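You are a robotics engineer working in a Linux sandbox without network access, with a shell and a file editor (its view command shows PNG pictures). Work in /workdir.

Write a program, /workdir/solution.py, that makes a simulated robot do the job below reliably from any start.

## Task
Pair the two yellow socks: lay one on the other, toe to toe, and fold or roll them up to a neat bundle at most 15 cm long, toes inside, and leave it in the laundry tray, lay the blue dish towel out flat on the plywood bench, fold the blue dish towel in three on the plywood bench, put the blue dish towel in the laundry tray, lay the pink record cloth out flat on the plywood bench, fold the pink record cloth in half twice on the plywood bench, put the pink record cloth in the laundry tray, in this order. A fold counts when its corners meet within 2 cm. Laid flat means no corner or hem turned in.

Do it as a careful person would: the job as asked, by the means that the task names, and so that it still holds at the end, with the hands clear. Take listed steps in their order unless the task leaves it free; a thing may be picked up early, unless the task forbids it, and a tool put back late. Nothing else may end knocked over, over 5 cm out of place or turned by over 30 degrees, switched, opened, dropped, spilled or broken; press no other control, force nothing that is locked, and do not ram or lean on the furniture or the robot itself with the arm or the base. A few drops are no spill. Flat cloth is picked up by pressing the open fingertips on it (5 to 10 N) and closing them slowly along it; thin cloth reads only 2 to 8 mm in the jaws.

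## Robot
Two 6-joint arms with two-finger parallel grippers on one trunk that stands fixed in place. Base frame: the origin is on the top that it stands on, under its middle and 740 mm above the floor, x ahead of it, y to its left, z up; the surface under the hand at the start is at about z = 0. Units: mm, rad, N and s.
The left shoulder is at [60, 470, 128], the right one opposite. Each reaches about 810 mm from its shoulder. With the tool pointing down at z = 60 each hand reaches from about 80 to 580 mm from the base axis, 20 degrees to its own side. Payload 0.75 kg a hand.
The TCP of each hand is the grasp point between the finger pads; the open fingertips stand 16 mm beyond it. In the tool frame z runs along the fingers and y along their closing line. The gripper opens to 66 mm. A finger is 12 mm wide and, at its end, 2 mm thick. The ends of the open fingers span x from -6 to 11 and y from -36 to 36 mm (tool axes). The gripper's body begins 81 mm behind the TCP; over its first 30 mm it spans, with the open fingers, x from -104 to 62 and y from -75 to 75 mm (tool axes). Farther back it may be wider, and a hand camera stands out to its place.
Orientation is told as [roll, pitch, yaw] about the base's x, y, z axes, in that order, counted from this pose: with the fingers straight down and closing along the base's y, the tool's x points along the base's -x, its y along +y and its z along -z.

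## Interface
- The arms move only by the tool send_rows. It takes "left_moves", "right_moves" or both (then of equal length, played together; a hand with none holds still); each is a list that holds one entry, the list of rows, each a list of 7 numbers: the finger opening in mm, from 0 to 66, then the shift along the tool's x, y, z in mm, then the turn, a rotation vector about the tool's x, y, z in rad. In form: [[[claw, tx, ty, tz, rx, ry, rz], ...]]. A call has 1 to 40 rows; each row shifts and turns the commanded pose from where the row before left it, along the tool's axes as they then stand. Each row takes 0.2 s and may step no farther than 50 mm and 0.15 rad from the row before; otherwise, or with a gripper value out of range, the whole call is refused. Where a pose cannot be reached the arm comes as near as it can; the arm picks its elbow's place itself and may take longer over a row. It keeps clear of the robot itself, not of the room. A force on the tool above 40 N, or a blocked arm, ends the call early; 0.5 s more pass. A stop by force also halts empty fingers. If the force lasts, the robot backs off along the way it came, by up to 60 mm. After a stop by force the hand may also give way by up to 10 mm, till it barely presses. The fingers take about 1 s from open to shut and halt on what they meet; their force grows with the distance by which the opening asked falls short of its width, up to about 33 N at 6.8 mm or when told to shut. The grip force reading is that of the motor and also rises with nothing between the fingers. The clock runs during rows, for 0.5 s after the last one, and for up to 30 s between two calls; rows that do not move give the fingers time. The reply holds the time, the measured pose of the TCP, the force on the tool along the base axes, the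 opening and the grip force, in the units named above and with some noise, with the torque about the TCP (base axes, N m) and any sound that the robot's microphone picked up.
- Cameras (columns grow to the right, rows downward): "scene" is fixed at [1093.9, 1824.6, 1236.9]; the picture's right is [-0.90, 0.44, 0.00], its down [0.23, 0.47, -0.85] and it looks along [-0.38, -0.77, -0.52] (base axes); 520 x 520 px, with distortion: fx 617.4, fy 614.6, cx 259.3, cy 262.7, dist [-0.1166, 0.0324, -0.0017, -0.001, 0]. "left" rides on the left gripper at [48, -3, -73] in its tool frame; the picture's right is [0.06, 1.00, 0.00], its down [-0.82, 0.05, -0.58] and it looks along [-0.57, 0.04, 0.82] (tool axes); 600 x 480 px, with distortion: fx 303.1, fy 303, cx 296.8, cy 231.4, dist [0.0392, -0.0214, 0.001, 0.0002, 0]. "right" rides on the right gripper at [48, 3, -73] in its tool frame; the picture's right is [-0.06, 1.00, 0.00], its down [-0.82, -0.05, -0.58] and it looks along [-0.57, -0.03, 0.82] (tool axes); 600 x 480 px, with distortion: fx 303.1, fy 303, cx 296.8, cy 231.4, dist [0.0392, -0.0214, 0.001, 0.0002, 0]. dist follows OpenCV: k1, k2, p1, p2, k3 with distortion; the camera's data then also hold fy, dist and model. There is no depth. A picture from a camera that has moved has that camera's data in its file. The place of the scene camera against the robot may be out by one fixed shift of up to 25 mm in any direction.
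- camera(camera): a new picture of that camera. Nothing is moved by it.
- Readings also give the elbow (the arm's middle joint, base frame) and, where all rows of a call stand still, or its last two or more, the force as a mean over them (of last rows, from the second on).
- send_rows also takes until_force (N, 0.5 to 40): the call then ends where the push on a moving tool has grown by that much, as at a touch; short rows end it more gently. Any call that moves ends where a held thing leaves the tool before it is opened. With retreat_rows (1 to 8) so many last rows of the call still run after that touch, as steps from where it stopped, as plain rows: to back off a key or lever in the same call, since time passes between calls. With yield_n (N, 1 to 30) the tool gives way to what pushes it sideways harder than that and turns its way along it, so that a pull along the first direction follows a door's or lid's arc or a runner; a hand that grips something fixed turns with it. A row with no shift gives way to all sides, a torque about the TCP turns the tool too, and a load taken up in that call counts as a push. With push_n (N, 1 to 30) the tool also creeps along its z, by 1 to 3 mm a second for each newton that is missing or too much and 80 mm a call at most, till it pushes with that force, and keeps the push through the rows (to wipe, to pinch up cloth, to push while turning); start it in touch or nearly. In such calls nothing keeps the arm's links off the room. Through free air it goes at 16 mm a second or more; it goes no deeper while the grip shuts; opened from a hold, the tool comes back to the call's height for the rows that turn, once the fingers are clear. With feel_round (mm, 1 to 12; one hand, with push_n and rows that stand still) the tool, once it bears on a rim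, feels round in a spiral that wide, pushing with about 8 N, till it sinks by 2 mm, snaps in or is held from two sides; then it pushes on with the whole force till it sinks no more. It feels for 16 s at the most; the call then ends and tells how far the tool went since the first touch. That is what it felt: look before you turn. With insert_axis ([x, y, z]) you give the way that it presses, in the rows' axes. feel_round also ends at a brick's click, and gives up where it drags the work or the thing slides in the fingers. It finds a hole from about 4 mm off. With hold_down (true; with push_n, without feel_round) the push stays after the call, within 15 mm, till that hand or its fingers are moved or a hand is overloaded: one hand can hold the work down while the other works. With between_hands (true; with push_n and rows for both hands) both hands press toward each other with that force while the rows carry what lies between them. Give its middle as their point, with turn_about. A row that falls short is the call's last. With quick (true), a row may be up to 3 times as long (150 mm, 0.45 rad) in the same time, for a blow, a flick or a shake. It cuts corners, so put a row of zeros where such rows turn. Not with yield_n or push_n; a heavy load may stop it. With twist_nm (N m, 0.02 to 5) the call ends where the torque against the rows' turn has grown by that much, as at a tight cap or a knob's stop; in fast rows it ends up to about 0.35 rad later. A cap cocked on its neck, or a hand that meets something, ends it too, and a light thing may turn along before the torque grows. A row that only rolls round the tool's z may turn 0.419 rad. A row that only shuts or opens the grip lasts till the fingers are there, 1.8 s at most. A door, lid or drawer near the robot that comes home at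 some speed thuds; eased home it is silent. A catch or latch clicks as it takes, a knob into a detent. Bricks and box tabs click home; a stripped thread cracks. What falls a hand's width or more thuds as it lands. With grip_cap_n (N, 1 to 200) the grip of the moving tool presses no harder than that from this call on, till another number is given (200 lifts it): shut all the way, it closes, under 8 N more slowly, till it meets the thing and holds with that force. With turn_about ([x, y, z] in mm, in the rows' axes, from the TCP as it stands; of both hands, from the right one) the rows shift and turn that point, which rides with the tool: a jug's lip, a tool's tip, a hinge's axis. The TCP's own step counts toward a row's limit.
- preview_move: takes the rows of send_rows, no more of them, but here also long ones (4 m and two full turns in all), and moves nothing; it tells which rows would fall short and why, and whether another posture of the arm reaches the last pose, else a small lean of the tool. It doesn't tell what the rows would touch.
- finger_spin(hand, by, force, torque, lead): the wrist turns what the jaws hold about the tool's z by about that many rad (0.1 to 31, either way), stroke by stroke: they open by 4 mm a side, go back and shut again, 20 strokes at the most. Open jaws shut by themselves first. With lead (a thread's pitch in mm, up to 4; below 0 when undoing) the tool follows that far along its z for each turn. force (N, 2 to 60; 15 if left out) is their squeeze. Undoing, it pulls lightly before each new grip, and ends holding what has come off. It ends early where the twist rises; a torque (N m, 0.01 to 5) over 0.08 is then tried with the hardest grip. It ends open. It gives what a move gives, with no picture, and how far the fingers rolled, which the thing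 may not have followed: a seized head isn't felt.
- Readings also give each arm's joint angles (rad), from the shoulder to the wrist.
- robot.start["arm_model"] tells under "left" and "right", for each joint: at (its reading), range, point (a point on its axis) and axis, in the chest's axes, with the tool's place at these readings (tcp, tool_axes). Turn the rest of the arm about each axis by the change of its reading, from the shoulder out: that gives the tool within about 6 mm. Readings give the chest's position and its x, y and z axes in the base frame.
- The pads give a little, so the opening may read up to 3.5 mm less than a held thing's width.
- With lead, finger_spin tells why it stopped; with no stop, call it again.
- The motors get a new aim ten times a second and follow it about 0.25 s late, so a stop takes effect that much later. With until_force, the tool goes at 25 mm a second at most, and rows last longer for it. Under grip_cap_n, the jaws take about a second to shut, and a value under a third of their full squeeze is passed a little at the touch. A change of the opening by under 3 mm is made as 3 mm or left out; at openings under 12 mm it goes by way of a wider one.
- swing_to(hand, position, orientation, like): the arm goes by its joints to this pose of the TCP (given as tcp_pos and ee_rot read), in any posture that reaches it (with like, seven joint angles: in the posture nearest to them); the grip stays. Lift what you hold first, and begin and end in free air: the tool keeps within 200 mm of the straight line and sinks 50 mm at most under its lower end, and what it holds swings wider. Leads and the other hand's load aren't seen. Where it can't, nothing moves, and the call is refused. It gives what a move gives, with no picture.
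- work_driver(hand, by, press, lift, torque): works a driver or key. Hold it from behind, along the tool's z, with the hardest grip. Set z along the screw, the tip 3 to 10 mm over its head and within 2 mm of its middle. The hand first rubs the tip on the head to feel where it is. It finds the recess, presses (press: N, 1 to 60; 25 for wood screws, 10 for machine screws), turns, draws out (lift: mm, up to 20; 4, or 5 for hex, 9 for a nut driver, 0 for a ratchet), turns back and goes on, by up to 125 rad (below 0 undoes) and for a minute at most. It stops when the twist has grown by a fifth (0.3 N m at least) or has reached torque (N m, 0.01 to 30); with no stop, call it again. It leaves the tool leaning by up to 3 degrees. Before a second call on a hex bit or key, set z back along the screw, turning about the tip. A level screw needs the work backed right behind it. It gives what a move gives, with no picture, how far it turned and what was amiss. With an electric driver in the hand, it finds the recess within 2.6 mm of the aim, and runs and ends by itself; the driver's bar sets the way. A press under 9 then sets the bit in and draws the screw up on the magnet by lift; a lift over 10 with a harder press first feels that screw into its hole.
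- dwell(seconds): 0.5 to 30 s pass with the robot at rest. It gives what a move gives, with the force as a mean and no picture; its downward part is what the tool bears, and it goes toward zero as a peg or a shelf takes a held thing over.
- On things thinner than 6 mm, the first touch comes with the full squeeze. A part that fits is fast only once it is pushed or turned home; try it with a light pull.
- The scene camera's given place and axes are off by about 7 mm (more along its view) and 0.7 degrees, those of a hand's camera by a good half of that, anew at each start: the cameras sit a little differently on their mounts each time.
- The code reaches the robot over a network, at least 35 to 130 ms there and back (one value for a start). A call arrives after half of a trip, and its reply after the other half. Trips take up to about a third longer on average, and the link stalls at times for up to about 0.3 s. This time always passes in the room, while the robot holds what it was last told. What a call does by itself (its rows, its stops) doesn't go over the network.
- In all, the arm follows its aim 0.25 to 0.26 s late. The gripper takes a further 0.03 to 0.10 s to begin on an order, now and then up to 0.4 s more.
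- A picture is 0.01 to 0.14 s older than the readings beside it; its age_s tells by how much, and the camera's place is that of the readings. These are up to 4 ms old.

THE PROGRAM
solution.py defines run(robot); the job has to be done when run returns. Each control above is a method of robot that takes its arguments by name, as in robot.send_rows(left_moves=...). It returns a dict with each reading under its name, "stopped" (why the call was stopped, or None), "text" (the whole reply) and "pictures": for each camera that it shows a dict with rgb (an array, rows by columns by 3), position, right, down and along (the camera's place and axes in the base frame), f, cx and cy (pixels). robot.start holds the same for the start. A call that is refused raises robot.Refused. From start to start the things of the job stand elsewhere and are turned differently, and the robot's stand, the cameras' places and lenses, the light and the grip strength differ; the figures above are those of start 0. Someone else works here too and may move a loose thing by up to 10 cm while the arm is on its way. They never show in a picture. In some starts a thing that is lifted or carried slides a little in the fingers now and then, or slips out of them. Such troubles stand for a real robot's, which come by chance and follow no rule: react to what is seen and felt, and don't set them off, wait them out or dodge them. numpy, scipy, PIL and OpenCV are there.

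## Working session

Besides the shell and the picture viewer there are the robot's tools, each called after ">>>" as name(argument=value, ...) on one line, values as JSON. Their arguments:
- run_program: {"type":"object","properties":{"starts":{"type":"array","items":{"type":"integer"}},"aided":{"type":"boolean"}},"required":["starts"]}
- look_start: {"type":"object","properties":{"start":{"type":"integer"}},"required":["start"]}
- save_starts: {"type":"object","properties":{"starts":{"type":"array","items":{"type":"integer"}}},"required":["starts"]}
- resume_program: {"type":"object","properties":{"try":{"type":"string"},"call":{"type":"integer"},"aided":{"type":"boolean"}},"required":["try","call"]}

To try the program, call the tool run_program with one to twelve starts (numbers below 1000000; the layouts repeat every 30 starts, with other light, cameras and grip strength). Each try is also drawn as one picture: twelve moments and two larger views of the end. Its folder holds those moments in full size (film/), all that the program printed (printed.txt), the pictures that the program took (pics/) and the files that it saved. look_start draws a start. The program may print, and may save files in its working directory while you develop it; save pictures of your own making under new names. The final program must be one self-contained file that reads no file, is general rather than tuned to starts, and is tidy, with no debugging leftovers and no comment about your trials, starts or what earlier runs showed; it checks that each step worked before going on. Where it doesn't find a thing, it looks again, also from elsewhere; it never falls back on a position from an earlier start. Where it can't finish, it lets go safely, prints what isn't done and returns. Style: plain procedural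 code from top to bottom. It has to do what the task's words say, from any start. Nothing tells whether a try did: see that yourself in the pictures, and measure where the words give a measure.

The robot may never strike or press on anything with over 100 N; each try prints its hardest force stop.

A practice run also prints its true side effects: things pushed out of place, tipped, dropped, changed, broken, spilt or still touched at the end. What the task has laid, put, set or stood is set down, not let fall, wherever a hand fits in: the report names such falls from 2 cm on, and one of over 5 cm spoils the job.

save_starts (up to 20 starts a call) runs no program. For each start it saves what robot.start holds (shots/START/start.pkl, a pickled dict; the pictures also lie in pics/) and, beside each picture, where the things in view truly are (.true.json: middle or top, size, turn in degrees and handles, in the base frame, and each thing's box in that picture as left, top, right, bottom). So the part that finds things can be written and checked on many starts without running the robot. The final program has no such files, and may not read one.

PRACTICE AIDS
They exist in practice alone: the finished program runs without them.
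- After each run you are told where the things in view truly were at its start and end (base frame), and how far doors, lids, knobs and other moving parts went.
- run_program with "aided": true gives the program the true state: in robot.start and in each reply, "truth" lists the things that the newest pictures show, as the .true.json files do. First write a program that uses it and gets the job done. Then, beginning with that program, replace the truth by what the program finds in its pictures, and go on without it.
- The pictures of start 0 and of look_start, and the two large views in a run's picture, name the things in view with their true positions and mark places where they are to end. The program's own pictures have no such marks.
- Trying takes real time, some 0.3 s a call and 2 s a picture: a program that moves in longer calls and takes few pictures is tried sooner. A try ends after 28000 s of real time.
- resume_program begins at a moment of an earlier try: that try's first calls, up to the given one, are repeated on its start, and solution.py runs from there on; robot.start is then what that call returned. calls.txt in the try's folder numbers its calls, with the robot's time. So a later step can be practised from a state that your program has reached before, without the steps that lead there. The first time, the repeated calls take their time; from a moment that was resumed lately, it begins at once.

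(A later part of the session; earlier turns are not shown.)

```bash
cd /workdir/dev; cat e_cloth.py
```

```text
# ---------------------------------------------------------------- laying a cloth out flat

TOWEL = dict(name='blue dish towel', colour='blue', width=277.0, length=402.0, lane=10.0, place=(-80, -4), layers=3)
RECORD_CLOTH = dict(name='pink record cloth', colour='pink', width=259.0, length=259.0, lane=20.0, place=(85, -54), layers=4)
TRAILS = {'right': (vec(190, 140), vec(0.6, -0.8)), 'left': (vec(450, 200), vec(-0.55, -0.83))}
PARKING = vec(295, -435)
NEARLY_FLAT = 0.85


def share_of(cloth, shape):
    return shape['area'] / (cloth['width'] * cloth['length'])


def hem_grips(shape, box):
    """Grips on the hem at which a box begins, as near to its two corners as the cloth lies under the finger."""
    grips = []
    for j in (0, 1):
        along, inward = unit(box[0, 1 - j] - box[0, j]), unit(box[1, j] - box[0, j])
        places = [box[0, j] + inset * along + DEPTH * inward for inset in INSET + np.arange(0, 61, 5)]
        grips.append((next((at for at in places if shape['mask'][cell_of(at - 10 * along)]), places[-1]), inward))
    return grips


def corner_grips(shape, corner, inward):
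    """Three ways to pinch a corner, each with its cost: square to the hem that is to be held, along its own axis, or along the hem."""
    def square_to(way):
        return corner['at'] + 23 * corner['inward'] + (26 - 10 * corner['inward'] @ way) * way, way
    along = across(inward) * np.sign(across(inward) @ corner['inward'])
    return (0.0, square_to(inward)), (0.6 * abs(corner['inward'] @ inward) + 0.1, tip_grip(shape, corner['at'])), (1.2, square_to(along))


def holds_on(cloth, shape):
    """The ways to hold a cloth in two places, each with its cost: best are two sound corners of a short hem."""
    width, length, line = cloth['width'], cloth['length'], shape['line']
    options = []
    if share_of(cloth, shape) > NEARLY_FLAT:
        for way in (vec(1, 0), vec(0, 1), vec(0, -1), vec(-1, 0)):
            box = box_of(shape, way)
            dents, hem, long = sum(min(dent(shape, at), 30) for at in box[0]), *sides_of(box)[1][[0]], sides_of(box)[1].mean() > width + 50
            options.append((dents / 6 - 6 + 7 * long + min(max((length if long else width) - hem - 8, 0) / 8, 5), hem_grips(shape, box)))
        return options
    for a, b in permutations([c for c in corners_of(shape) if c['angle'] < 2.15], 2):
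        arc = np.roll(line, -a['index'], 0)[:(b['index'] - a['index']) % len(line)]
        span, along = norm(b['at'] - a['at']), unit(b['at'] - a['at'])
        if len(arc) > len(line) / 2 or span < 175:
            continue
        bulge = cross(arc - a['at'], along)
        lines = (0, width), (1, length), (2.5, np.hypot(width, length))
        cost = min([cost + abs(full - span) / 60 for cost, full in lines if span < full + 14], default=9)
        cost += min(bulge.max(), 120) / 40 + max(-bulge.min() - 20, 0) / 10 + sum(max(c['angle'] - 1.75, 0) / 0.2 for c in (a, b))
        for (more_a, grip_a), (more_b, grip_b) in product(*(corner_grips(shape, c, across(along)) for c in (a, b))):
            options.append((cost + more_a + more_b, [grip_a, grip_b]))
    return options


def best_hold(cloth, shape, anew, shun):
    """The most promising two-handed hold, with the turn that brings the hands abreast; None if none is any good.

    If it is to be done `anew`, a hold that turns the cloth is preferred, since the last one did no good.
    """
    best, least = None, 7.0
    for cost, pair in sorted(holds_on(cloth, shape), key=lambda option: option[0]):
        for left, right in (pair, pair[::-1]):
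            span = left[0] - right[0]
            turn = wrap(np.pi / 2 - angle_of(span))
            room = norm(span) - 45 * sum(abs(inward @ unit(span)) for at, inward in pair)
            if cost < least and abs(turn) < 1.85 and room > 140 + 70 * np.clip(abs(turn) - 0.5, 0, 1):
                again = all(any(norm(at - p) < 60 for p in shun) for at, inward in pair)
                total = cost + 0.4 * abs(turn) + anew * (abs(turn) < 0.6) + 2.5 * again + effort('left', left) + effort('right', right)
                if total < least and wrist_gap({'left': left, 'right': right}, turn) > 235:
                    best, least = ({'left': left, 'right': right}, turn), total
    log('RES hold', round(least, 1), best)  #DEV
    return best


def lay(cloth, shape, grips, turn):
    """Lifts a cloth with both hands, pulls it taut and lays it out, held hem first; returns where it was let go.

    A hem is laid down on its other face: so the crease of the pinch curls it up and does not tuck it under.
    """
    def abreast(x, z):
        # A cloth that is held by its long side goes to the right, where both hands will reach its short hem.
        y = min(cloth['lane'] if gap < width + 10 else -100, tray_edge() - 60 - gap / 2)
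        return {h: pose((x, y + SIDE[h] * gap / 2), z, yaws[h], (0, -SIDE[h] * lean_for(gap))) for h in HANDS}

    if not take(shape, grips, dict.fromkeys(grips, turn)):
        return [at for at, inward in grips.values()]
    width, length, gap = cloth['width'], cloth['length'], hand_gap()
    yaws = {h: np.clip(S['aim'][h][3] + turn + SIDE[h], -2.1, 2.1) - SIDE[h] for h in HANDS}
    inward = {h: turned(grips[h][1], turn) for h in HANDS}
    slack = min((full - 2 * INSET - gap for full in (width, length)), key=abs)
    if abs(slack) < 25:
        gap += max(slack, 0) / 2
    elif carry(*hoist(abreast(270, 300))):
        gap = stretch(np.hypot(width, length) - 60)
    hang = (length if gap < width + 10 else width) - DEPTH
    way = vec(-1 if (inward['left'] + inward['right'])[0] < -0.5 and gap < length else 1, 0)
    run = min(hang + (35 if abs(gap + 2 * INSET - width) < 20 else 110), 390 if way[0] > 0 else 370)
    places = {h: leaning_back(h, p, way) for h, p in abreast(150 + run if way[0] > 0 else 220, 7).items()}
    log('RES lay', 'away' if way[0] > 0 else 'toward', round(gap), run, [p[4:] for p in places.values()])  #DEV
    if not spread(places, run * way, hang, brush=way):
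        return []
    if D.get('lay'): snap('left'); note('released', cloth['colour']); peek('released')  #DEV
    inward = {h: vec(-way[0] * abs(v[0]), v[1]) for h, v in inward.items()}
    stroke({h: (p[:2] + PIN * inward[h], inward[h]) for h, p in places.items()})
    return [p[:2] for p in places.values()]


def flaws_of(cloth, shape, slack):
    """Where a cloth that lies nearly flat falls short of its full outline: by how much, and a grip to stroke from."""
    box = box_of(shape, vec(1, 0))
    sizes = np.array(sides_of(box))
    full = vec(cloth['length'], cloth['width'])[::1 if sizes[0].mean() > sizes[1].mean() else -1]
    axes = unit((box[1] - box[0]).sum(0)), unit((box[:, 1] - box[:, 0]).sum(0))
    flaws = []
    for u, v in np.ndindex(5, 5):
        inward = vec((u == 0) - (u == 4), (v == 0) - (v == 4))
        if inward.any():
            along, beside = vec(4 - u, u) / 4, vec(4 - v, v) / 4
            at, way = beside @ (along @ box.swapaxes(0, 1)), unit(inward @ axes)
            short = (np.abs(inward) * (np.maximum(full - 8, sizes.max(1) - 4) - [beside @ sizes[0], along @ sizes[1]])).max()
            flaws.append((max(dent(shape, at) + 1, short), at + max(52, 2 * dent(shape, at) + 18) * way, way))
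    worst = []
    for size, at, way in sorted(flaws, key=lambda flaw: -flaw[0]):
        if size > 11 + slack and all(norm(at - grip[0]) > 100 for _, grip in worst):
            worst.append((size, (at, way)))
    log('RES flat?', sizes.round(0).tolist(), round(max(f[0] for f in flaws), 1), [g[1][0].round(0).tolist() for g in worst])  #DEV
    return worst


def flatten(cloth, shape):
    """Lifts, lays and strokes a cloth again and again, till it lies flat with its length away from the robot.

    Returns it, and whether the hem that was held last is the near one (1) or the far one (-1).
    """
    shun, widest, in_vain, slack, stroked = [], 0.0, 0, 0.0, False
    for attempt in range(32):
        share = share_of(cloth, shape)
        note(f"flatten {attempt} share {share:.2f}", cloth['colour'])  #DEV
        if share > NEARLY_FLAT:
            box, flaws = box_of(shape, vec(1, 0)), flaws_of(cloth, shape, slack)
            handy = (sides_of(box)[0].mean() > cloth['length'] - 50 and unit(box[1, 0] - box[0, 0])[0] > 0.92
                     and abs(shape['centre'][1] - cloth['lane']) < 70 and 125 < box[..., 0].min() and box[..., 0].max() < 630)
            if handy and not flaws:
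                return shape, -1 if shun and shun[0][0] > shape['centre'][0] else 1
            if handy and flaws[0][0] < 45 and not stroked:
                for size, grip in flaws[:4]:
                    stroke({handier(grip): grip})
                shape, stroked = find(cloth['colour'], overview(shape['centre'][1]))[0], True
                slack += 3
                continue
        in_vain, widest = (0 if share > min(widest + 0.04, NEARLY_FLAT) else in_vain + 1), max(widest, share)
        hold = best_hold(cloth, shape, 3 * in_vain * (share < NEARLY_FLAT), shun) if in_vain < 3 and share > 0.38 else None
        if hold:
            shun = lay(cloth, shape, *hold)
        else:
            hand, grip = best_tip(shape, ('right', 'left'), shun)
            start, way = TRAILS[hand]
            hang = np.hypot(cloth['width'], cloth['length']) - DEPTH - 20
            run = way * min(hang + 110, 540 if hand == 'right' else 420)
            shun, widest = [start + run if trail(shape, hand, grip, start + run, run, hang) else grip[0]], 0.0
        shape, stroked = find(cloth['colour'], overview(cloth['lane'] - 30 if hold else -110))[0], False
    raise GiveUp('the %s does not lie flat' % cloth['name'])


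# ---------------------------------------------------------------- folding a cloth and putting it away

RIDGE, FLAP_DEPTH = 44.0, 40.0


def grips_across(box, share, beyond):
    """By hand, grips near both sides of a box, so far beyond the line that cuts it at a share of its length."""
    line, inward = (1 - share) * box[0] + share * box[1], unit((box[1] - box[0]).sum(0))
    line = line[np.argsort(-line[:, 1])] + beyond * inward
    return {h: (at + 20 * unit(line.mean(0) - at), inward) for h, at in zip(HANDS, line)}


def take_crease(shape, box, share):
    """Pinches a ridge up along the line at this share of a cloth's length; returns whether both hands have it."""
    grips = grips_across(box, share, RIDGE / 2)
    here = take(boxed(shape, box), grips, dict.fromkeys(grips, 0.0), RIDGE, tries=[(tilt, inset, 11) for tilt, inset, force in TRIES])
    note(f"fold {box.reshape(4, 2).round(0).tolist()} here {here}", shape['colour'])  #DEV
    return bool(here)


def fold_in_three(shape, way):
    """Takes a cloth a third along `way` and lays that crease on the far hem, the first third trailing on top."""
    box = box_of(shape, way)
    ends = grips_across(box, 1.0, 4 - RIDGE / 2)
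    there = sight(boxed(shape, box), stances(ends, dict.fromkeys(ends, 0.0)), ends)
    if there and take_crease(shape, box, 1 / 3):
        places = {h: pose(at + there[h], 10, S['aim'][h][3], S['aim'][h][4:]) for h, (at, inward) in ends.items()}
        if flip({h: leaning_back(h, p, ends[h][1]) for h, p in places.items()}):
            snap('left'); note('laid', shape['colour'])  #DEV
            stroke({h: (p[:2] - PIN * ends[h][1], -ends[h][1]) for h, p in places.items()})
    return find(shape['colour'], overview(shape['centre'][1]), 6.0)[0]


def fold_in_half(shape):
    """Lifts a cloth by its middle line till both halves hang, and lays them down with the crease away from the robot."""
    box, way, goal = box_of(shape, vec(1, 0)), vec(1, 0), vec(342, min(65, tray_edge() - 185))
    if take_crease(shape, box, 0.5):
        gap, turn = hand_gap(), -angle_of((box[1] - box[0]).sum(0))
        places = {h: pose(goal + vec(0, SIDE[h] * gap / 2), 8, p[3] + turn, p[4:]) for h, p in S['aim'].items()}
        if spread({h: leaning_back(h, p, way) for h, p in places.items()}, 200 * way, 115, 30):
            snap('left'); note('laid', shape['colour'])  #DEV
            stroke({h: (p[:2] - PIN * way, -way) for h, p in places.items()})
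    return find(shape['colour'], overview(shape['centre'][1]), 6.0)[0]


def lay_flap(shape, far, inward):
    """Carries the held end of a cloth over to its far end, which it sights on the way, since the cloth may slide."""
    start, goal = S['aim']['left'], far - (TUNE['flap'] - TUNE['over']) * inward
    half = norm(goal - start[:2]) / 2 + 7
    legs = [{'left': raised(shifted(start, share * (goal - start[:2])), TUNE['arc'] * rise * half), 'speed': 120}
            for share, rise in ((0.1, 0.5), (0.3, 0.72), (0.45, 0.76), (0.66, 0.62))]
    if not carry(*legs, {'rows': 1}):
        return put_down(['left'])
    slid = drift(dict(shape, window=25), snap('left'), far)
    note(f"over {slid}", shape['colour'])  #DEV
    goal = goal + (0 if slid is None else slid @ inward) * inward
    place = leaning_back('left', pose(goal, 11, start[3], start[4:] - inward * (inward @ start[4:])), inward)
    if set_down([{'left': raised(shifted(place, -8 * inward), 28), 'speed': 120}], {'left': place}, 30):
        snap('left'); note(f"laid {goal}", shape['colour']); peek('laid', ['left'])  #DEV
        stroke({'left': (goal - PIN * inward, -inward)}, 6)


def fold_over(shape):
    """Scoops up the right end of a cloth that is folded in half and lays it on the left end."""
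    for attempt in range(3):
        box = box_of(shape, vec(0, 1))
        inward = unit((box[1] - box[0]).sum(0))
        near, far = box[:, 0] + TUNE['inset'] * unit((box[:, 1] - box[:, 0]).sum(0))
        grips = {'left': (near + TUNE['flap'] * inward, inward)}
        here = take(boxed(shape, box), grips, {'left': 0.0}, TUNE['flap'] + 18, 0, 2.0, TRIES[attempt:][:1])
        peek('end', ['left']); note(f"fold {box.reshape(4, 2).round(0).tolist()} here {here}", shape['colour'])  #DEV
        if here:
            lay_flap(boxed(shape, box), far + here['left'], inward)
        shape = find(shape['colour'], overview(shape['centre'][1]), 7.0)[0]
        if here or size_of(shape)[1] < 240:
            break
    return shape


def has_size(shape, size):
    """Whether a folded cloth has the size and the square outline that it has when its corners meet."""
    miss = size_of(shape) - np.sort(size)
    judge(f"size {size_of(shape)} fill {shape['area'] / size_of(shape).prod():.2f}", shape)  #DEV
    return -24 < miss.min() and miss.max() < 30 and shape['area'] > 0.8 * size_of(shape).prod()


def fold_away(cloth, pics):
    """Lays a cloth out flat, folds it and puts it in the tray; begins anew where a step comes out badly."""
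    shape = find(cloth['colour'], pics, 8.0)[0]
    for attempt in range(TUNE['tries']):
        shape, held = flatten(cloth, shape)
        if cloth is TOWEL:
            shape, size = fold_in_three(shape, vec(-held, 0)), (137, 280)
        else:
            shape, size = fold_in_half(shape), (130, 262)
            if has_size(shape, size):
                shape, size = fold_over(shape), (132, 132)
        if has_size(shape, size):
            shape = put_in_tray(shape, *cloth['place'], *((2.0, 42) if cloth is TOWEL else TUNE['scoop']))
            if has_size(shape, size) and lies_in_tray(shape):
                return
    raise GiveUp('the %s does not stay folded' % cloth['name'])


def park(cloth, pics):
    """Moves a heap to the far right, out of the way of the other things."""
    for attempt in range(4):
        shape = find(cloth['colour'], pics, 12.0)[0]
        if shape['line'][:, 1].max() < -285:
            break
        grip = min(middle_grips(shape), key=lambda g: effort('right', g) + abs(g[1][0]))
        if take(shape, {'right': grip}, {'right': 0.0}, 60, top=50):
            place = moved_to('right', PARKING, 30)
            set_down(hoist({'right': raised(place, 230)}) + [{'right': raised(place, 50)}], {'right': place}, 60)
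        pics = look_at(PARKING) + look_at(shape['centre'])
```

```bash
cd /workdir/dev; cat b_cam.py; cat d_see.py
```

```text
# ---------------------------------------------------------------- the hand cameras

FINGER_CORNERS = np.array([[8.1, -33.5, 16], [8.1, 33.5, 16]])
FINGER_OUTLINES = [[[0, 212], [200, 150], [212, 210], [100, 480], [0, 480]],
                   [[600, 212], [380, 150], [368, 210], [465, 480], [600, 480]]]


def snap(hand):
    """A picture from a hand, with the joint angles and the camera's mount."""
    data = S['robot'].camera(camera=hand)
    trace_snap(hand, data)  #DEV
    data = data['pictures'][hand]
    tcp, axes = read_pose(hand)
    q = inverse(hand, tcp, axes)
    return dict(hand=hand, rgb=np.array(data['rgb']), q=joint_readings(hand) if q is None else q,
                lens=np.array([[data['f'], 0, data['cx']], [0, data['fy'], data['cy']], [0, 0, 1]]),
                dist=np.array(data['dist'], float), seat=axes.T @ (vec(*data['position']) - tcp),
                facing=axes.T @ np.array([data['right'], data['down'], data['along']], float).T)


def camera_pose(pic, error=None):
    """True place and axes of a picture's camera. The error: six joint offsets, mount shift, mount turn."""
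    error = S['error'][pic['hand']] if error is None else error
    tcp, axes = forward(pic['hand'], pic['q'] + error[:6])
    return tcp + axes @ (pic['seat'] + error[6:9]), axes @ rot_vec(error[9:]) @ pic['facing']


def rays(pic, pixels):
    flat = cv2.undistortPoints(np.asarray(pixels, float).reshape(-1, 1, 2), pic['lens'], pic['dist'])[:, 0]
    flat = np.c_[flat, np.ones(len(flat))]
    return flat / np.linalg.norm(flat, axis=1)[:, None]


def project(pic, points):
    """Pixels of points in the base frame; far outside the picture for points that are not in view."""
    place, axes = camera_pose(pic)
    local = (np.asarray(points, np.float32) - place.astype(np.float32)) @ axes.astype(np.float32)
    depth = np.maximum(local[..., 2], 1)
    x, y = local[..., 0] / depth, local[..., 1] / depth
    k1, k2, p1, p2, k3 = (float(v) for v in pic['dist'])
    r = np.minimum(x * x + y * y, 2.5)
    gain = 1 + r * (k1 + r * (k2 + r * k3))
    u = (x * gain + 2 * p1 * x * y + p2 * (r + 2 * x * x)) * float(pic['lens'][0, 0]) + float(pic['lens'][0, 2])
    v = (y * gain + 2 * p2 * x * y + p1 * (r + 2 * y * y)) * float(pic['lens'][1, 1]) + float(pic['lens'][1, 2])
    return np.where(r < 2.5, u, -99).astype(np.float32), np.where(r < 2.5, v, -99).astype(np.float32)


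def find_fingers(pics):
    """The corners of the open fingertips, and the pixels that the fingers leave free."""
    grey = np.sort([cv2.GaussianBlur(cv2.cvtColor(p['rgb'], cv2.COLOR_RGB2GRAY), (0, 0), 0.7) for p in pics], 0)[-2]
    free = np.full(grey.shape, 255, np.uint8)
    corners = []
    for sign, left, outline in ((1, 140, FINGER_OUTLINES[0]), (-1, 350, FINGER_OUTLINES[1])):
        window = grey[140:240, left:left + 100]
        y, x = np.nonzero(window < cv2.threshold(window, 0, 255, cv2.THRESH_OTSU)[0])
        best = np.argsort(sign * x - 1.5 * y)[-3:]
        corners.append([x[best].mean() + left, y[best].mean() + 140])
        cv2.fillPoly(free, [np.array(outline)], 0)
    return np.array(corners), free


def matched_rays(pics):
    """Pairs of rays to the same feature, for every two pictures."""
    sift = cv2.SIFT_create(1000, contrastThreshold=0.02)
    found = []
    for pic in pics:
        grey = (255 * (cv2.cvtColor(pic['rgb'], cv2.COLOR_RGB2GRAY) / 255) ** 0.6).astype(np.uint8)
        keys, marks = sift.detectAndCompute(cv2.GaussianBlur(grey, (0, 0), 0.6), S['free'][pic['hand']])
        found.append((rays(pic, [k.pt for k in keys]), np.sqrt(marks / marks.sum(1)[:, None])) if len(keys) > 9 else None)
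    pairs = []
    for i, a in enumerate(found):
        for j, b in enumerate(found[:i]):
            if a is None or b is None:
                continue
            likeness = a[1] @ b[1].T
            best = likeness.argmax(1)
            top = 1 - np.partition(likeness, -2, axis=1)[:, -2:]
            good = np.nonzero((top[:, 1] < 0.6 * top[:, 0]) & (likeness.argmax(0)[best] == np.arange(len(best))))[0]
            if len(good) >= 5:
                good = good[::1 + len(good) // 50]
                pairs.append((i, j, a[0][good], b[0][best[good]]))
    return pairs


def calibrate(pics):
    """Finds the joint offsets and camera mounts under which the pictures agree with each other."""
    corners = {}
    S['free'] = {}
    for hand in HANDS:
        corners[hand], S['free'][hand] = find_fingers([p for p in pics if p['hand'] == hand])
    pairs = matched_rays(pics)
    spread = np.r_[np.tile([0.03, 0.005, 0.005, 0.04, 0.035, 0.05] + [4] * 3 + [0.005] * 3, 2), [0.0015] * 6 * len(pics)]
    x = np.zeros(len(spread))
    for sweep in range(12):
        scale = max(0.7, 12 * 0.65 ** sweep)
        normal, slope = np.diag(1 / spread ** 2), x / spread ** 2
        cameras, chains = [], []
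        for i, pic in enumerate(pics):
            first, own = 12 * HANDS.index(pic['hand']), slice(24 + 6 * i, 30 + 6 * i)
            error = x[first:first + 12] + np.r_[x[own], np.zeros(6)]
            place, axes = camera_pose(pic, error)
            chain = np.zeros((6, len(x)))
            for k, nudge in enumerate(np.eye(12) * 1e-5):
                moved, tilted = camera_pose(pic, error + nudge)
                chain[:, first + k] = np.r_[moved - place, (tilted @ axes.T)[[2, 0, 1], [1, 2, 0]]] / 1e-5
            chain[:, own] = chain[:, first:first + 6]
            cameras.append((place, axes))
            chains.append(chain)
        for i, j, a, b in pairs:
            a, b, base = a @ cameras[i][1].T, b @ cameras[j][1].T, cameras[j][0] - cameras[i][0]
            way = unit(base)
            na, nb = np.cross(way, a), np.cross(b, way)
            size = np.sqrt((na * na + nb * nb).sum(1) + 1e-9)[:, None] / pics[i]['lens'][0, 0]
            skew = np.cross(a, b) / size
            miss = skew @ way
            shift = (skew - miss[:, None] * way) / norm(base)
            part = np.c_[-shift, np.cross(a, nb) / size, shift, np.cross(b, na) / size]
            weight = 1 / (scale * (1 + (miss / scale) ** 2)) ** 2
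            chain = np.vstack([chains[i], chains[j]])
            normal += chain.T @ (part.T @ (part * weight[:, None])) @ chain
            slope += chain.T @ (part.T @ (weight * miss))
        for n, hand in enumerate(HANDS):
            pic, mount = next(p for p in pics if p['hand'] == hand), slice(12 * n + 6, 12 * n + 12)
            miss = finger_miss(pic, corners[hand], x[mount])
            part = np.array([finger_miss(pic, corners[hand], x[mount] + d) - miss for d in np.eye(6) * 1e-5]).T / 1e-5
            normal[mount, mount] += part.T @ part
            slope[mount] += part.T @ miss
        x -= np.linalg.solve(normal, slope)
    for n, hand in enumerate(HANDS):
        S['error'][hand] = x[12 * n:12 * n + 12]
        S['aim'][hand] = where(hand)


def finger_miss(pic, corners, mount):
    seen = rays(pic, corners)
    due = (FINGER_CORNERS - pic['seat'] - mount[:3]) @ rot_vec(mount[3:]) @ pic['facing']
    return (due[:, :2] / due[:, 2:] - seen[:, :2] / seen[:, 2:]).ravel() * 200


# ---------------------------------------------------------------- seeing things on the bench

CELL = 2.0
ORIGIN = vec(-40, -600)
GRID = np.stack(np.meshgrid(np.arange(410) * CELL + ORIGIN[0], np.arange(650) * CELL + ORIGIN[1], indexing='ij'), -1)


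def cell_of(xy):
    index = np.round((np.asarray(xy)[..., :2] - ORIGIN) / CELL).astype(int)
    return np.clip(index[..., 0], 0, GRID.shape[0] - 1), np.clip(index[..., 1], 0, GRID.shape[1] - 1)


def warped(pic, height):
    """A picture as seen from above on a level plane, and how well each cell is seen."""
    u, v = project(pic, np.dstack([GRID, np.full(GRID.shape[:2], height)]))
    rgb = cv2.remap(cv2.GaussianBlur(pic['rgb'].astype(np.float32), (0, 0), 0.7), u, v, cv2.INTER_LINEAR) + 2
    room = cv2.distanceTransform(np.pad(S['free'][pic['hand']][1:-1, 1:-1], 1), cv2.DIST_L2, 3)
    place = camera_pose(pic)[0]
    far = ((GRID - place[:2]) ** 2).sum(-1) + (place[2] - height) ** 2
    return rgb, np.minimum(cv2.remap(room, u, v, cv2.INTER_LINEAR) / 25, 1) ** 2 * (300 * place[2] / far) ** 4


def learn_bench(pics):
    """Notes the tint of the bench in each camera, against which all colours are judged, and how far it reaches."""
    S['wood'] = {}
    middle = (np.abs(GRID - [350, -50]) < [200, 280]).all(-1)
    for hand in HANDS:
        views = [warped(p, 0) for p in pics if p['hand'] == hand]
        rgb = np.concatenate([view[middle & (weight > 0)] for view, weight in views])
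        S['wood'][hand] = np.median(np.log(rgb[:, ::2] / rgb[:, 1:2]), 0)
    wood = ndimage.binary_opening(top_view(pics, 'wood', 0.0)[0], iterations=5)
    hull = cv2.convexHull(np.argwhere(wood)[:, ::-1].astype(np.int32))
    S['bench'] = cv2.fillConvexPoly(np.zeros(wood.shape, np.uint8), hull, 1) > 0
    for hand in HANDS:
        S['bench'] &= np.linalg.norm(GRID - S['shoulder'][hand][:2], axis=-1) > 130


def likeness(rgb, hand, colour):
    """Above zero where the colour is seen."""
    red, blue = np.moveaxis(np.log(rgb[..., ::2] / rgb[..., 1:2]) - S['wood'][hand], -1, 0)
    if colour == 'yellow':
        score = np.minimum(-blue - 0.23, 0.45 - np.abs(red - 0.1))
    elif colour == 'blue':
        score = np.minimum(-red - 0.15, blue - 0.39)
    elif colour == 'pink':
        score = np.minimum(red + 0.6 * blue - 0.28, np.minimum(red, blue - 0.05))
    elif colour == 'wood':
        score = np.minimum(0.12 - np.abs(red), 0.14 - np.abs(blue))
    else:
        score = np.minimum(np.minimum(0.17 - np.abs(blue - 0.31), 0.16 - np.abs(red + 0.16)), rgb[..., 1] / 80 - 1)
    return np.clip(score, -0.15, 0.15)


def top_view(pics, colour, height):
    """Where on the bench the pictures show a colour, and where they show anything."""
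    total, sure = np.zeros((2, *GRID.shape[:2]))
    for pic in pics:
        rgb, weight = warped(pic, height)
        seen = weight > 0
        score, bright = likeness(rgb[seen], pic['hand'], colour), rgb[seen].max(-1)
        weight = weight[seen] * ((bright > 62) | ((bright > 28) & (score > 0.1)))
        total[seen] += weight * score
        sure[seen] += weight
    known = sure > 1e-5
    score = cv2.GaussianBlur(np.where(known, total / (sure + 1e-12), -0.05), (0, 0), 0.8)
    return ndimage.binary_opening(score > 0), known


def shape_of(mask, known):
    """The outline of a patch, counterclockwise with a point every 2 mm, and which of it is truly seen."""
    line = max(cv2.findContours(mask.astype(np.uint8), cv2.RETR_EXTERNAL, cv2.CHAIN_APPROX_NONE)[0], key=len)[:, 0, ::-1]
    line = ndimage.gaussian_filter1d(line * CELL + ORIGIN, 1.0, axis=0, mode='wrap')
    if cross(line, np.roll(line, -1, 0)).sum() < 0:
        line = line[::-1]
    closed = np.vstack([line, line[:1]])
    run = np.r_[0, np.cumsum(np.linalg.norm(np.diff(closed, axis=0), axis=1))]
    line = np.stack([np.interp(np.arange(0, run[-1], 2.0), run, closed[:, k]) for k in (0, 1)], 1)
    hidden = ndimage.binary_dilation(ndimage.binary_opening(~known & ~mask, iterations=2), iterations=4)
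    return dict(mask=mask, known=known, line=line, seen=~hidden[cell_of(line)],
                area=mask.sum() * CELL ** 2, centre=GRID[mask].mean(0))


def patches(pics, colour, height):
    """The patches of a colour on the bench, the largest first."""
    mask, known = top_view(pics, colour, height)
    mask = ndimage.binary_fill_holes(mask)
    labels, count = ndimage.label(mask)
    sizes = np.bincount(labels.ravel(), minlength=count + 1)[1:] * CELL ** 2
    shapes = [shape_of(labels == k + 1, known) for k in np.argsort(-sizes) if sizes[k] > 3000]
    return [dict(s, colour=colour, height=height, all=mask, window=40) for s in shapes if S['bench'][cell_of(s['centre'])]]


def line_through(points):
    """The middle and direction (first point toward last) of a line fit, and the largest miss."""
    middle = points.mean(0)
    way = np.linalg.svd(points - middle, full_matrices=False)[2][0]
    way = way * np.sign(way @ (points[-1] - points[0]))
    return middle, way, float(np.abs(cross(points - middle, way)).max())


def corners_of(shape):
    """The points where an outline turns sharply; the lower its flaw, the more one is like a cloth's corner."""
    line, count = shape['line'], len(shape['line'])
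    before, after = line - np.roll(line, 12, 0), np.roll(line, -12, 0) - line
    turn = np.arctan2(cross(before, after), (before * after).sum(1))
    found = []
    for i in np.nonzero((turn > 0.7) & (turn == ndimage.maximum_filter1d(turn, 25, mode='wrap')))[0]:
        (a, back, rough_a), (b, ahead, rough_b) = (line_through(line[(i + s * np.arange(4, 21)) % count]) for s in (-1, 1))
        angle = np.arctan2(cross(ahead, back), ahead @ back) % (2 * np.pi)
        meet = a + back * cross(b - a, ahead) / cross(back, ahead) if 0.3 < angle < 2.8 else line[i]
        blunt = np.linalg.norm(line - meet, axis=1).min()
        found.append(dict(at=meet if blunt < 7 else line[i], index=i, hems=(ahead, back), inward=unit(ahead + back), angle=angle,
                          flaw=abs(angle - np.pi / 2) / 0.25 + max(blunt - 3, 0) / 3 + (rough_a + rough_b) / 4))
    return found


def axis_of(shape, way):
    """Of the four directions along the smallest rectangle round an outline, the nearest to `way`."""
    slant = np.radians(cv2.minAreaRect(shape['line'].astype(np.float32))[2])
    return heading(angle_of(way) + wrap(4 * (slant - angle_of(way))) / 4)


def box_of(shape, way):
    """A four-sided fit to an outline: box[i, j] is the corner at end i along `way` and on side j across it."""
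    line, ahead = shape['line'], axis_of(shape, way)
    local = line @ np.c_[ahead, across(ahead)]
    low, high = local.min(0), local.max(0)
    local = (2 * local - low - high) / (high - low)
    sides = {}
    for axis in (0, 1):
        for end in (0, 1):
            on_side = (np.abs(local[:, 1 - axis]) < 0.72) & (local[:, axis] * (2 * end - 1) > 0)
            fit = cv2.fitLine(line[on_side].astype(np.float32), cv2.DIST_L1, 0, 0.01, 0.01).ravel().astype(float)
            sides[axis, end] = fit[2:], fit[:2]
    box = np.zeros((2, 2, 2))
    for i, j in np.ndindex(2, 2):
        (a, u), (b, v) = sides[0, i], sides[1, j]
        box[i, j] = a + u * cross(b - a, v) / cross(u, v)
    return box


def boxed(shape, box):
    """A patch whose outline is taken to be just its box."""
    corners = box.reshape(4, 2)[[0, 2, 3, 1]]
    inside = np.all([cross(b - a, GRID - a) > 0 for a, b in zip(corners, np.roll(corners, -1, 0))], 0)
    return dict(shape, all=inside, window=85)


def dent(shape, at):
    """How far a patch falls short of a place."""
    return 0.0 if shape['mask'][cell_of(at)] else np.linalg.norm(shape['line'] - at, axis=1).min()


def sides_of(box):
    """The two lengths and the two widths of a box."""
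    return np.linalg.norm(box[1] - box[0], axis=1), np.linalg.norm(box[:, 1] - box[:, 0], axis=1)


def size_of(shape):
    """The width and the length of the smallest rectangle round an outline."""
    return np.sort(cv2.minAreaRect(shape['line'].astype(np.float32))[1])


def drift(shape, pic, at):
    """How far a picture shows the outline near a place from where it was; None if it is not there any more."""
    mask, known = top_view([pic], shape['colour'], shape['height'])
    mask = ndimage.binary_fill_holes(mask)
    i, j = cell_of(at)
    new, old = (np.pad((2.0 * m - 1) * k, size)[i:i + 2 * size + 1, j:j + 2 * size + 1].astype(np.float32)
                for m, k, size in ((mask, known, shape['window']), (shape['all'], 1, shape['window'] + 13)))
    shifts = np.stack(np.mgrid[13:-14:-1, 13:-14:-1], -1) * CELL
    fit = cv2.matchTemplate(old, new, cv2.TM_CCORR) / max(np.abs(new).sum(), 1) - 1e-4 * (shifts ** 2).sum(-1)
    best = shifts[np.unravel_index(fit.argmax(), fit.shape)]
    log('    drift', pic['hand'], best, round(float(fit.max()), 2))  #DEV
    return best if fit.max() > 0.75 and norm(best) < 22 else None


# ---------------------------------------------------------------- the tray

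TRAY_SIZE, TRAY_FLOOR, TRAY_RIM = vec(350, 320), 4.0, 35.0


def beyond_rim(points, tray):
    """How far places lie outside a tray's rim; below zero inside it."""
    return (np.abs((points - tray['centre']) @ np.c_[tray['out'], tray['side']]) - TRAY_SIZE / 2).max(-1)


def fit_tray(pics):
    """Where an outline of the tray's size best parts white from wood; None if it fits nowhere.

    Of the tray's axes, `out` runs away from the robot and `side` to its left.
    """
    white = top_view(pics, 'white', TRAY_RIM)[0].astype(np.float32) - top_view(pics, 'wood', TRAY_RIM)[0]
    around = np.stack(np.mgrid[-125:126, -125:126], -1) * CELL
    best, most = None, 0.45
    for yaw in np.radians(np.arange(-30, 31)):
        tray = dict(centre=vec(0, 0), out=heading(yaw), side=across(heading(yaw)))
        gap = beyond_rim(around, tray)
        ring = -np.sign(gap) * np.maximum(22 - np.abs(gap), 0)
        fit = cv2.filter2D(white, -1, (ring / np.abs(ring).sum()).astype(np.float32), borderType=cv2.BORDER_CONSTANT)
        if fit.max() > most:
            best, most = dict(tray, centre=GRID[np.unravel_index(fit.argmax(), fit.shape)]), fit.max()
    log('RES tray', best and (best['centre'], np.degrees(angle_of(best['out'])).round()), round(float(most), 2), truth('laundry')['centre'], truth('laundry')['yaw'])  #DEV
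    return best


def in_tray(out, side):
    return S['tray']['centre'] + out * S['tray']['out'] + side * S['tray']['side']


def tray_edge():
    """How far to the left the bench is free of the tray."""
    return min(in_tray(end * TRAY_SIZE[0] / 2, -TRAY_SIZE[1] / 2)[1] for end in (-1, 1))
```

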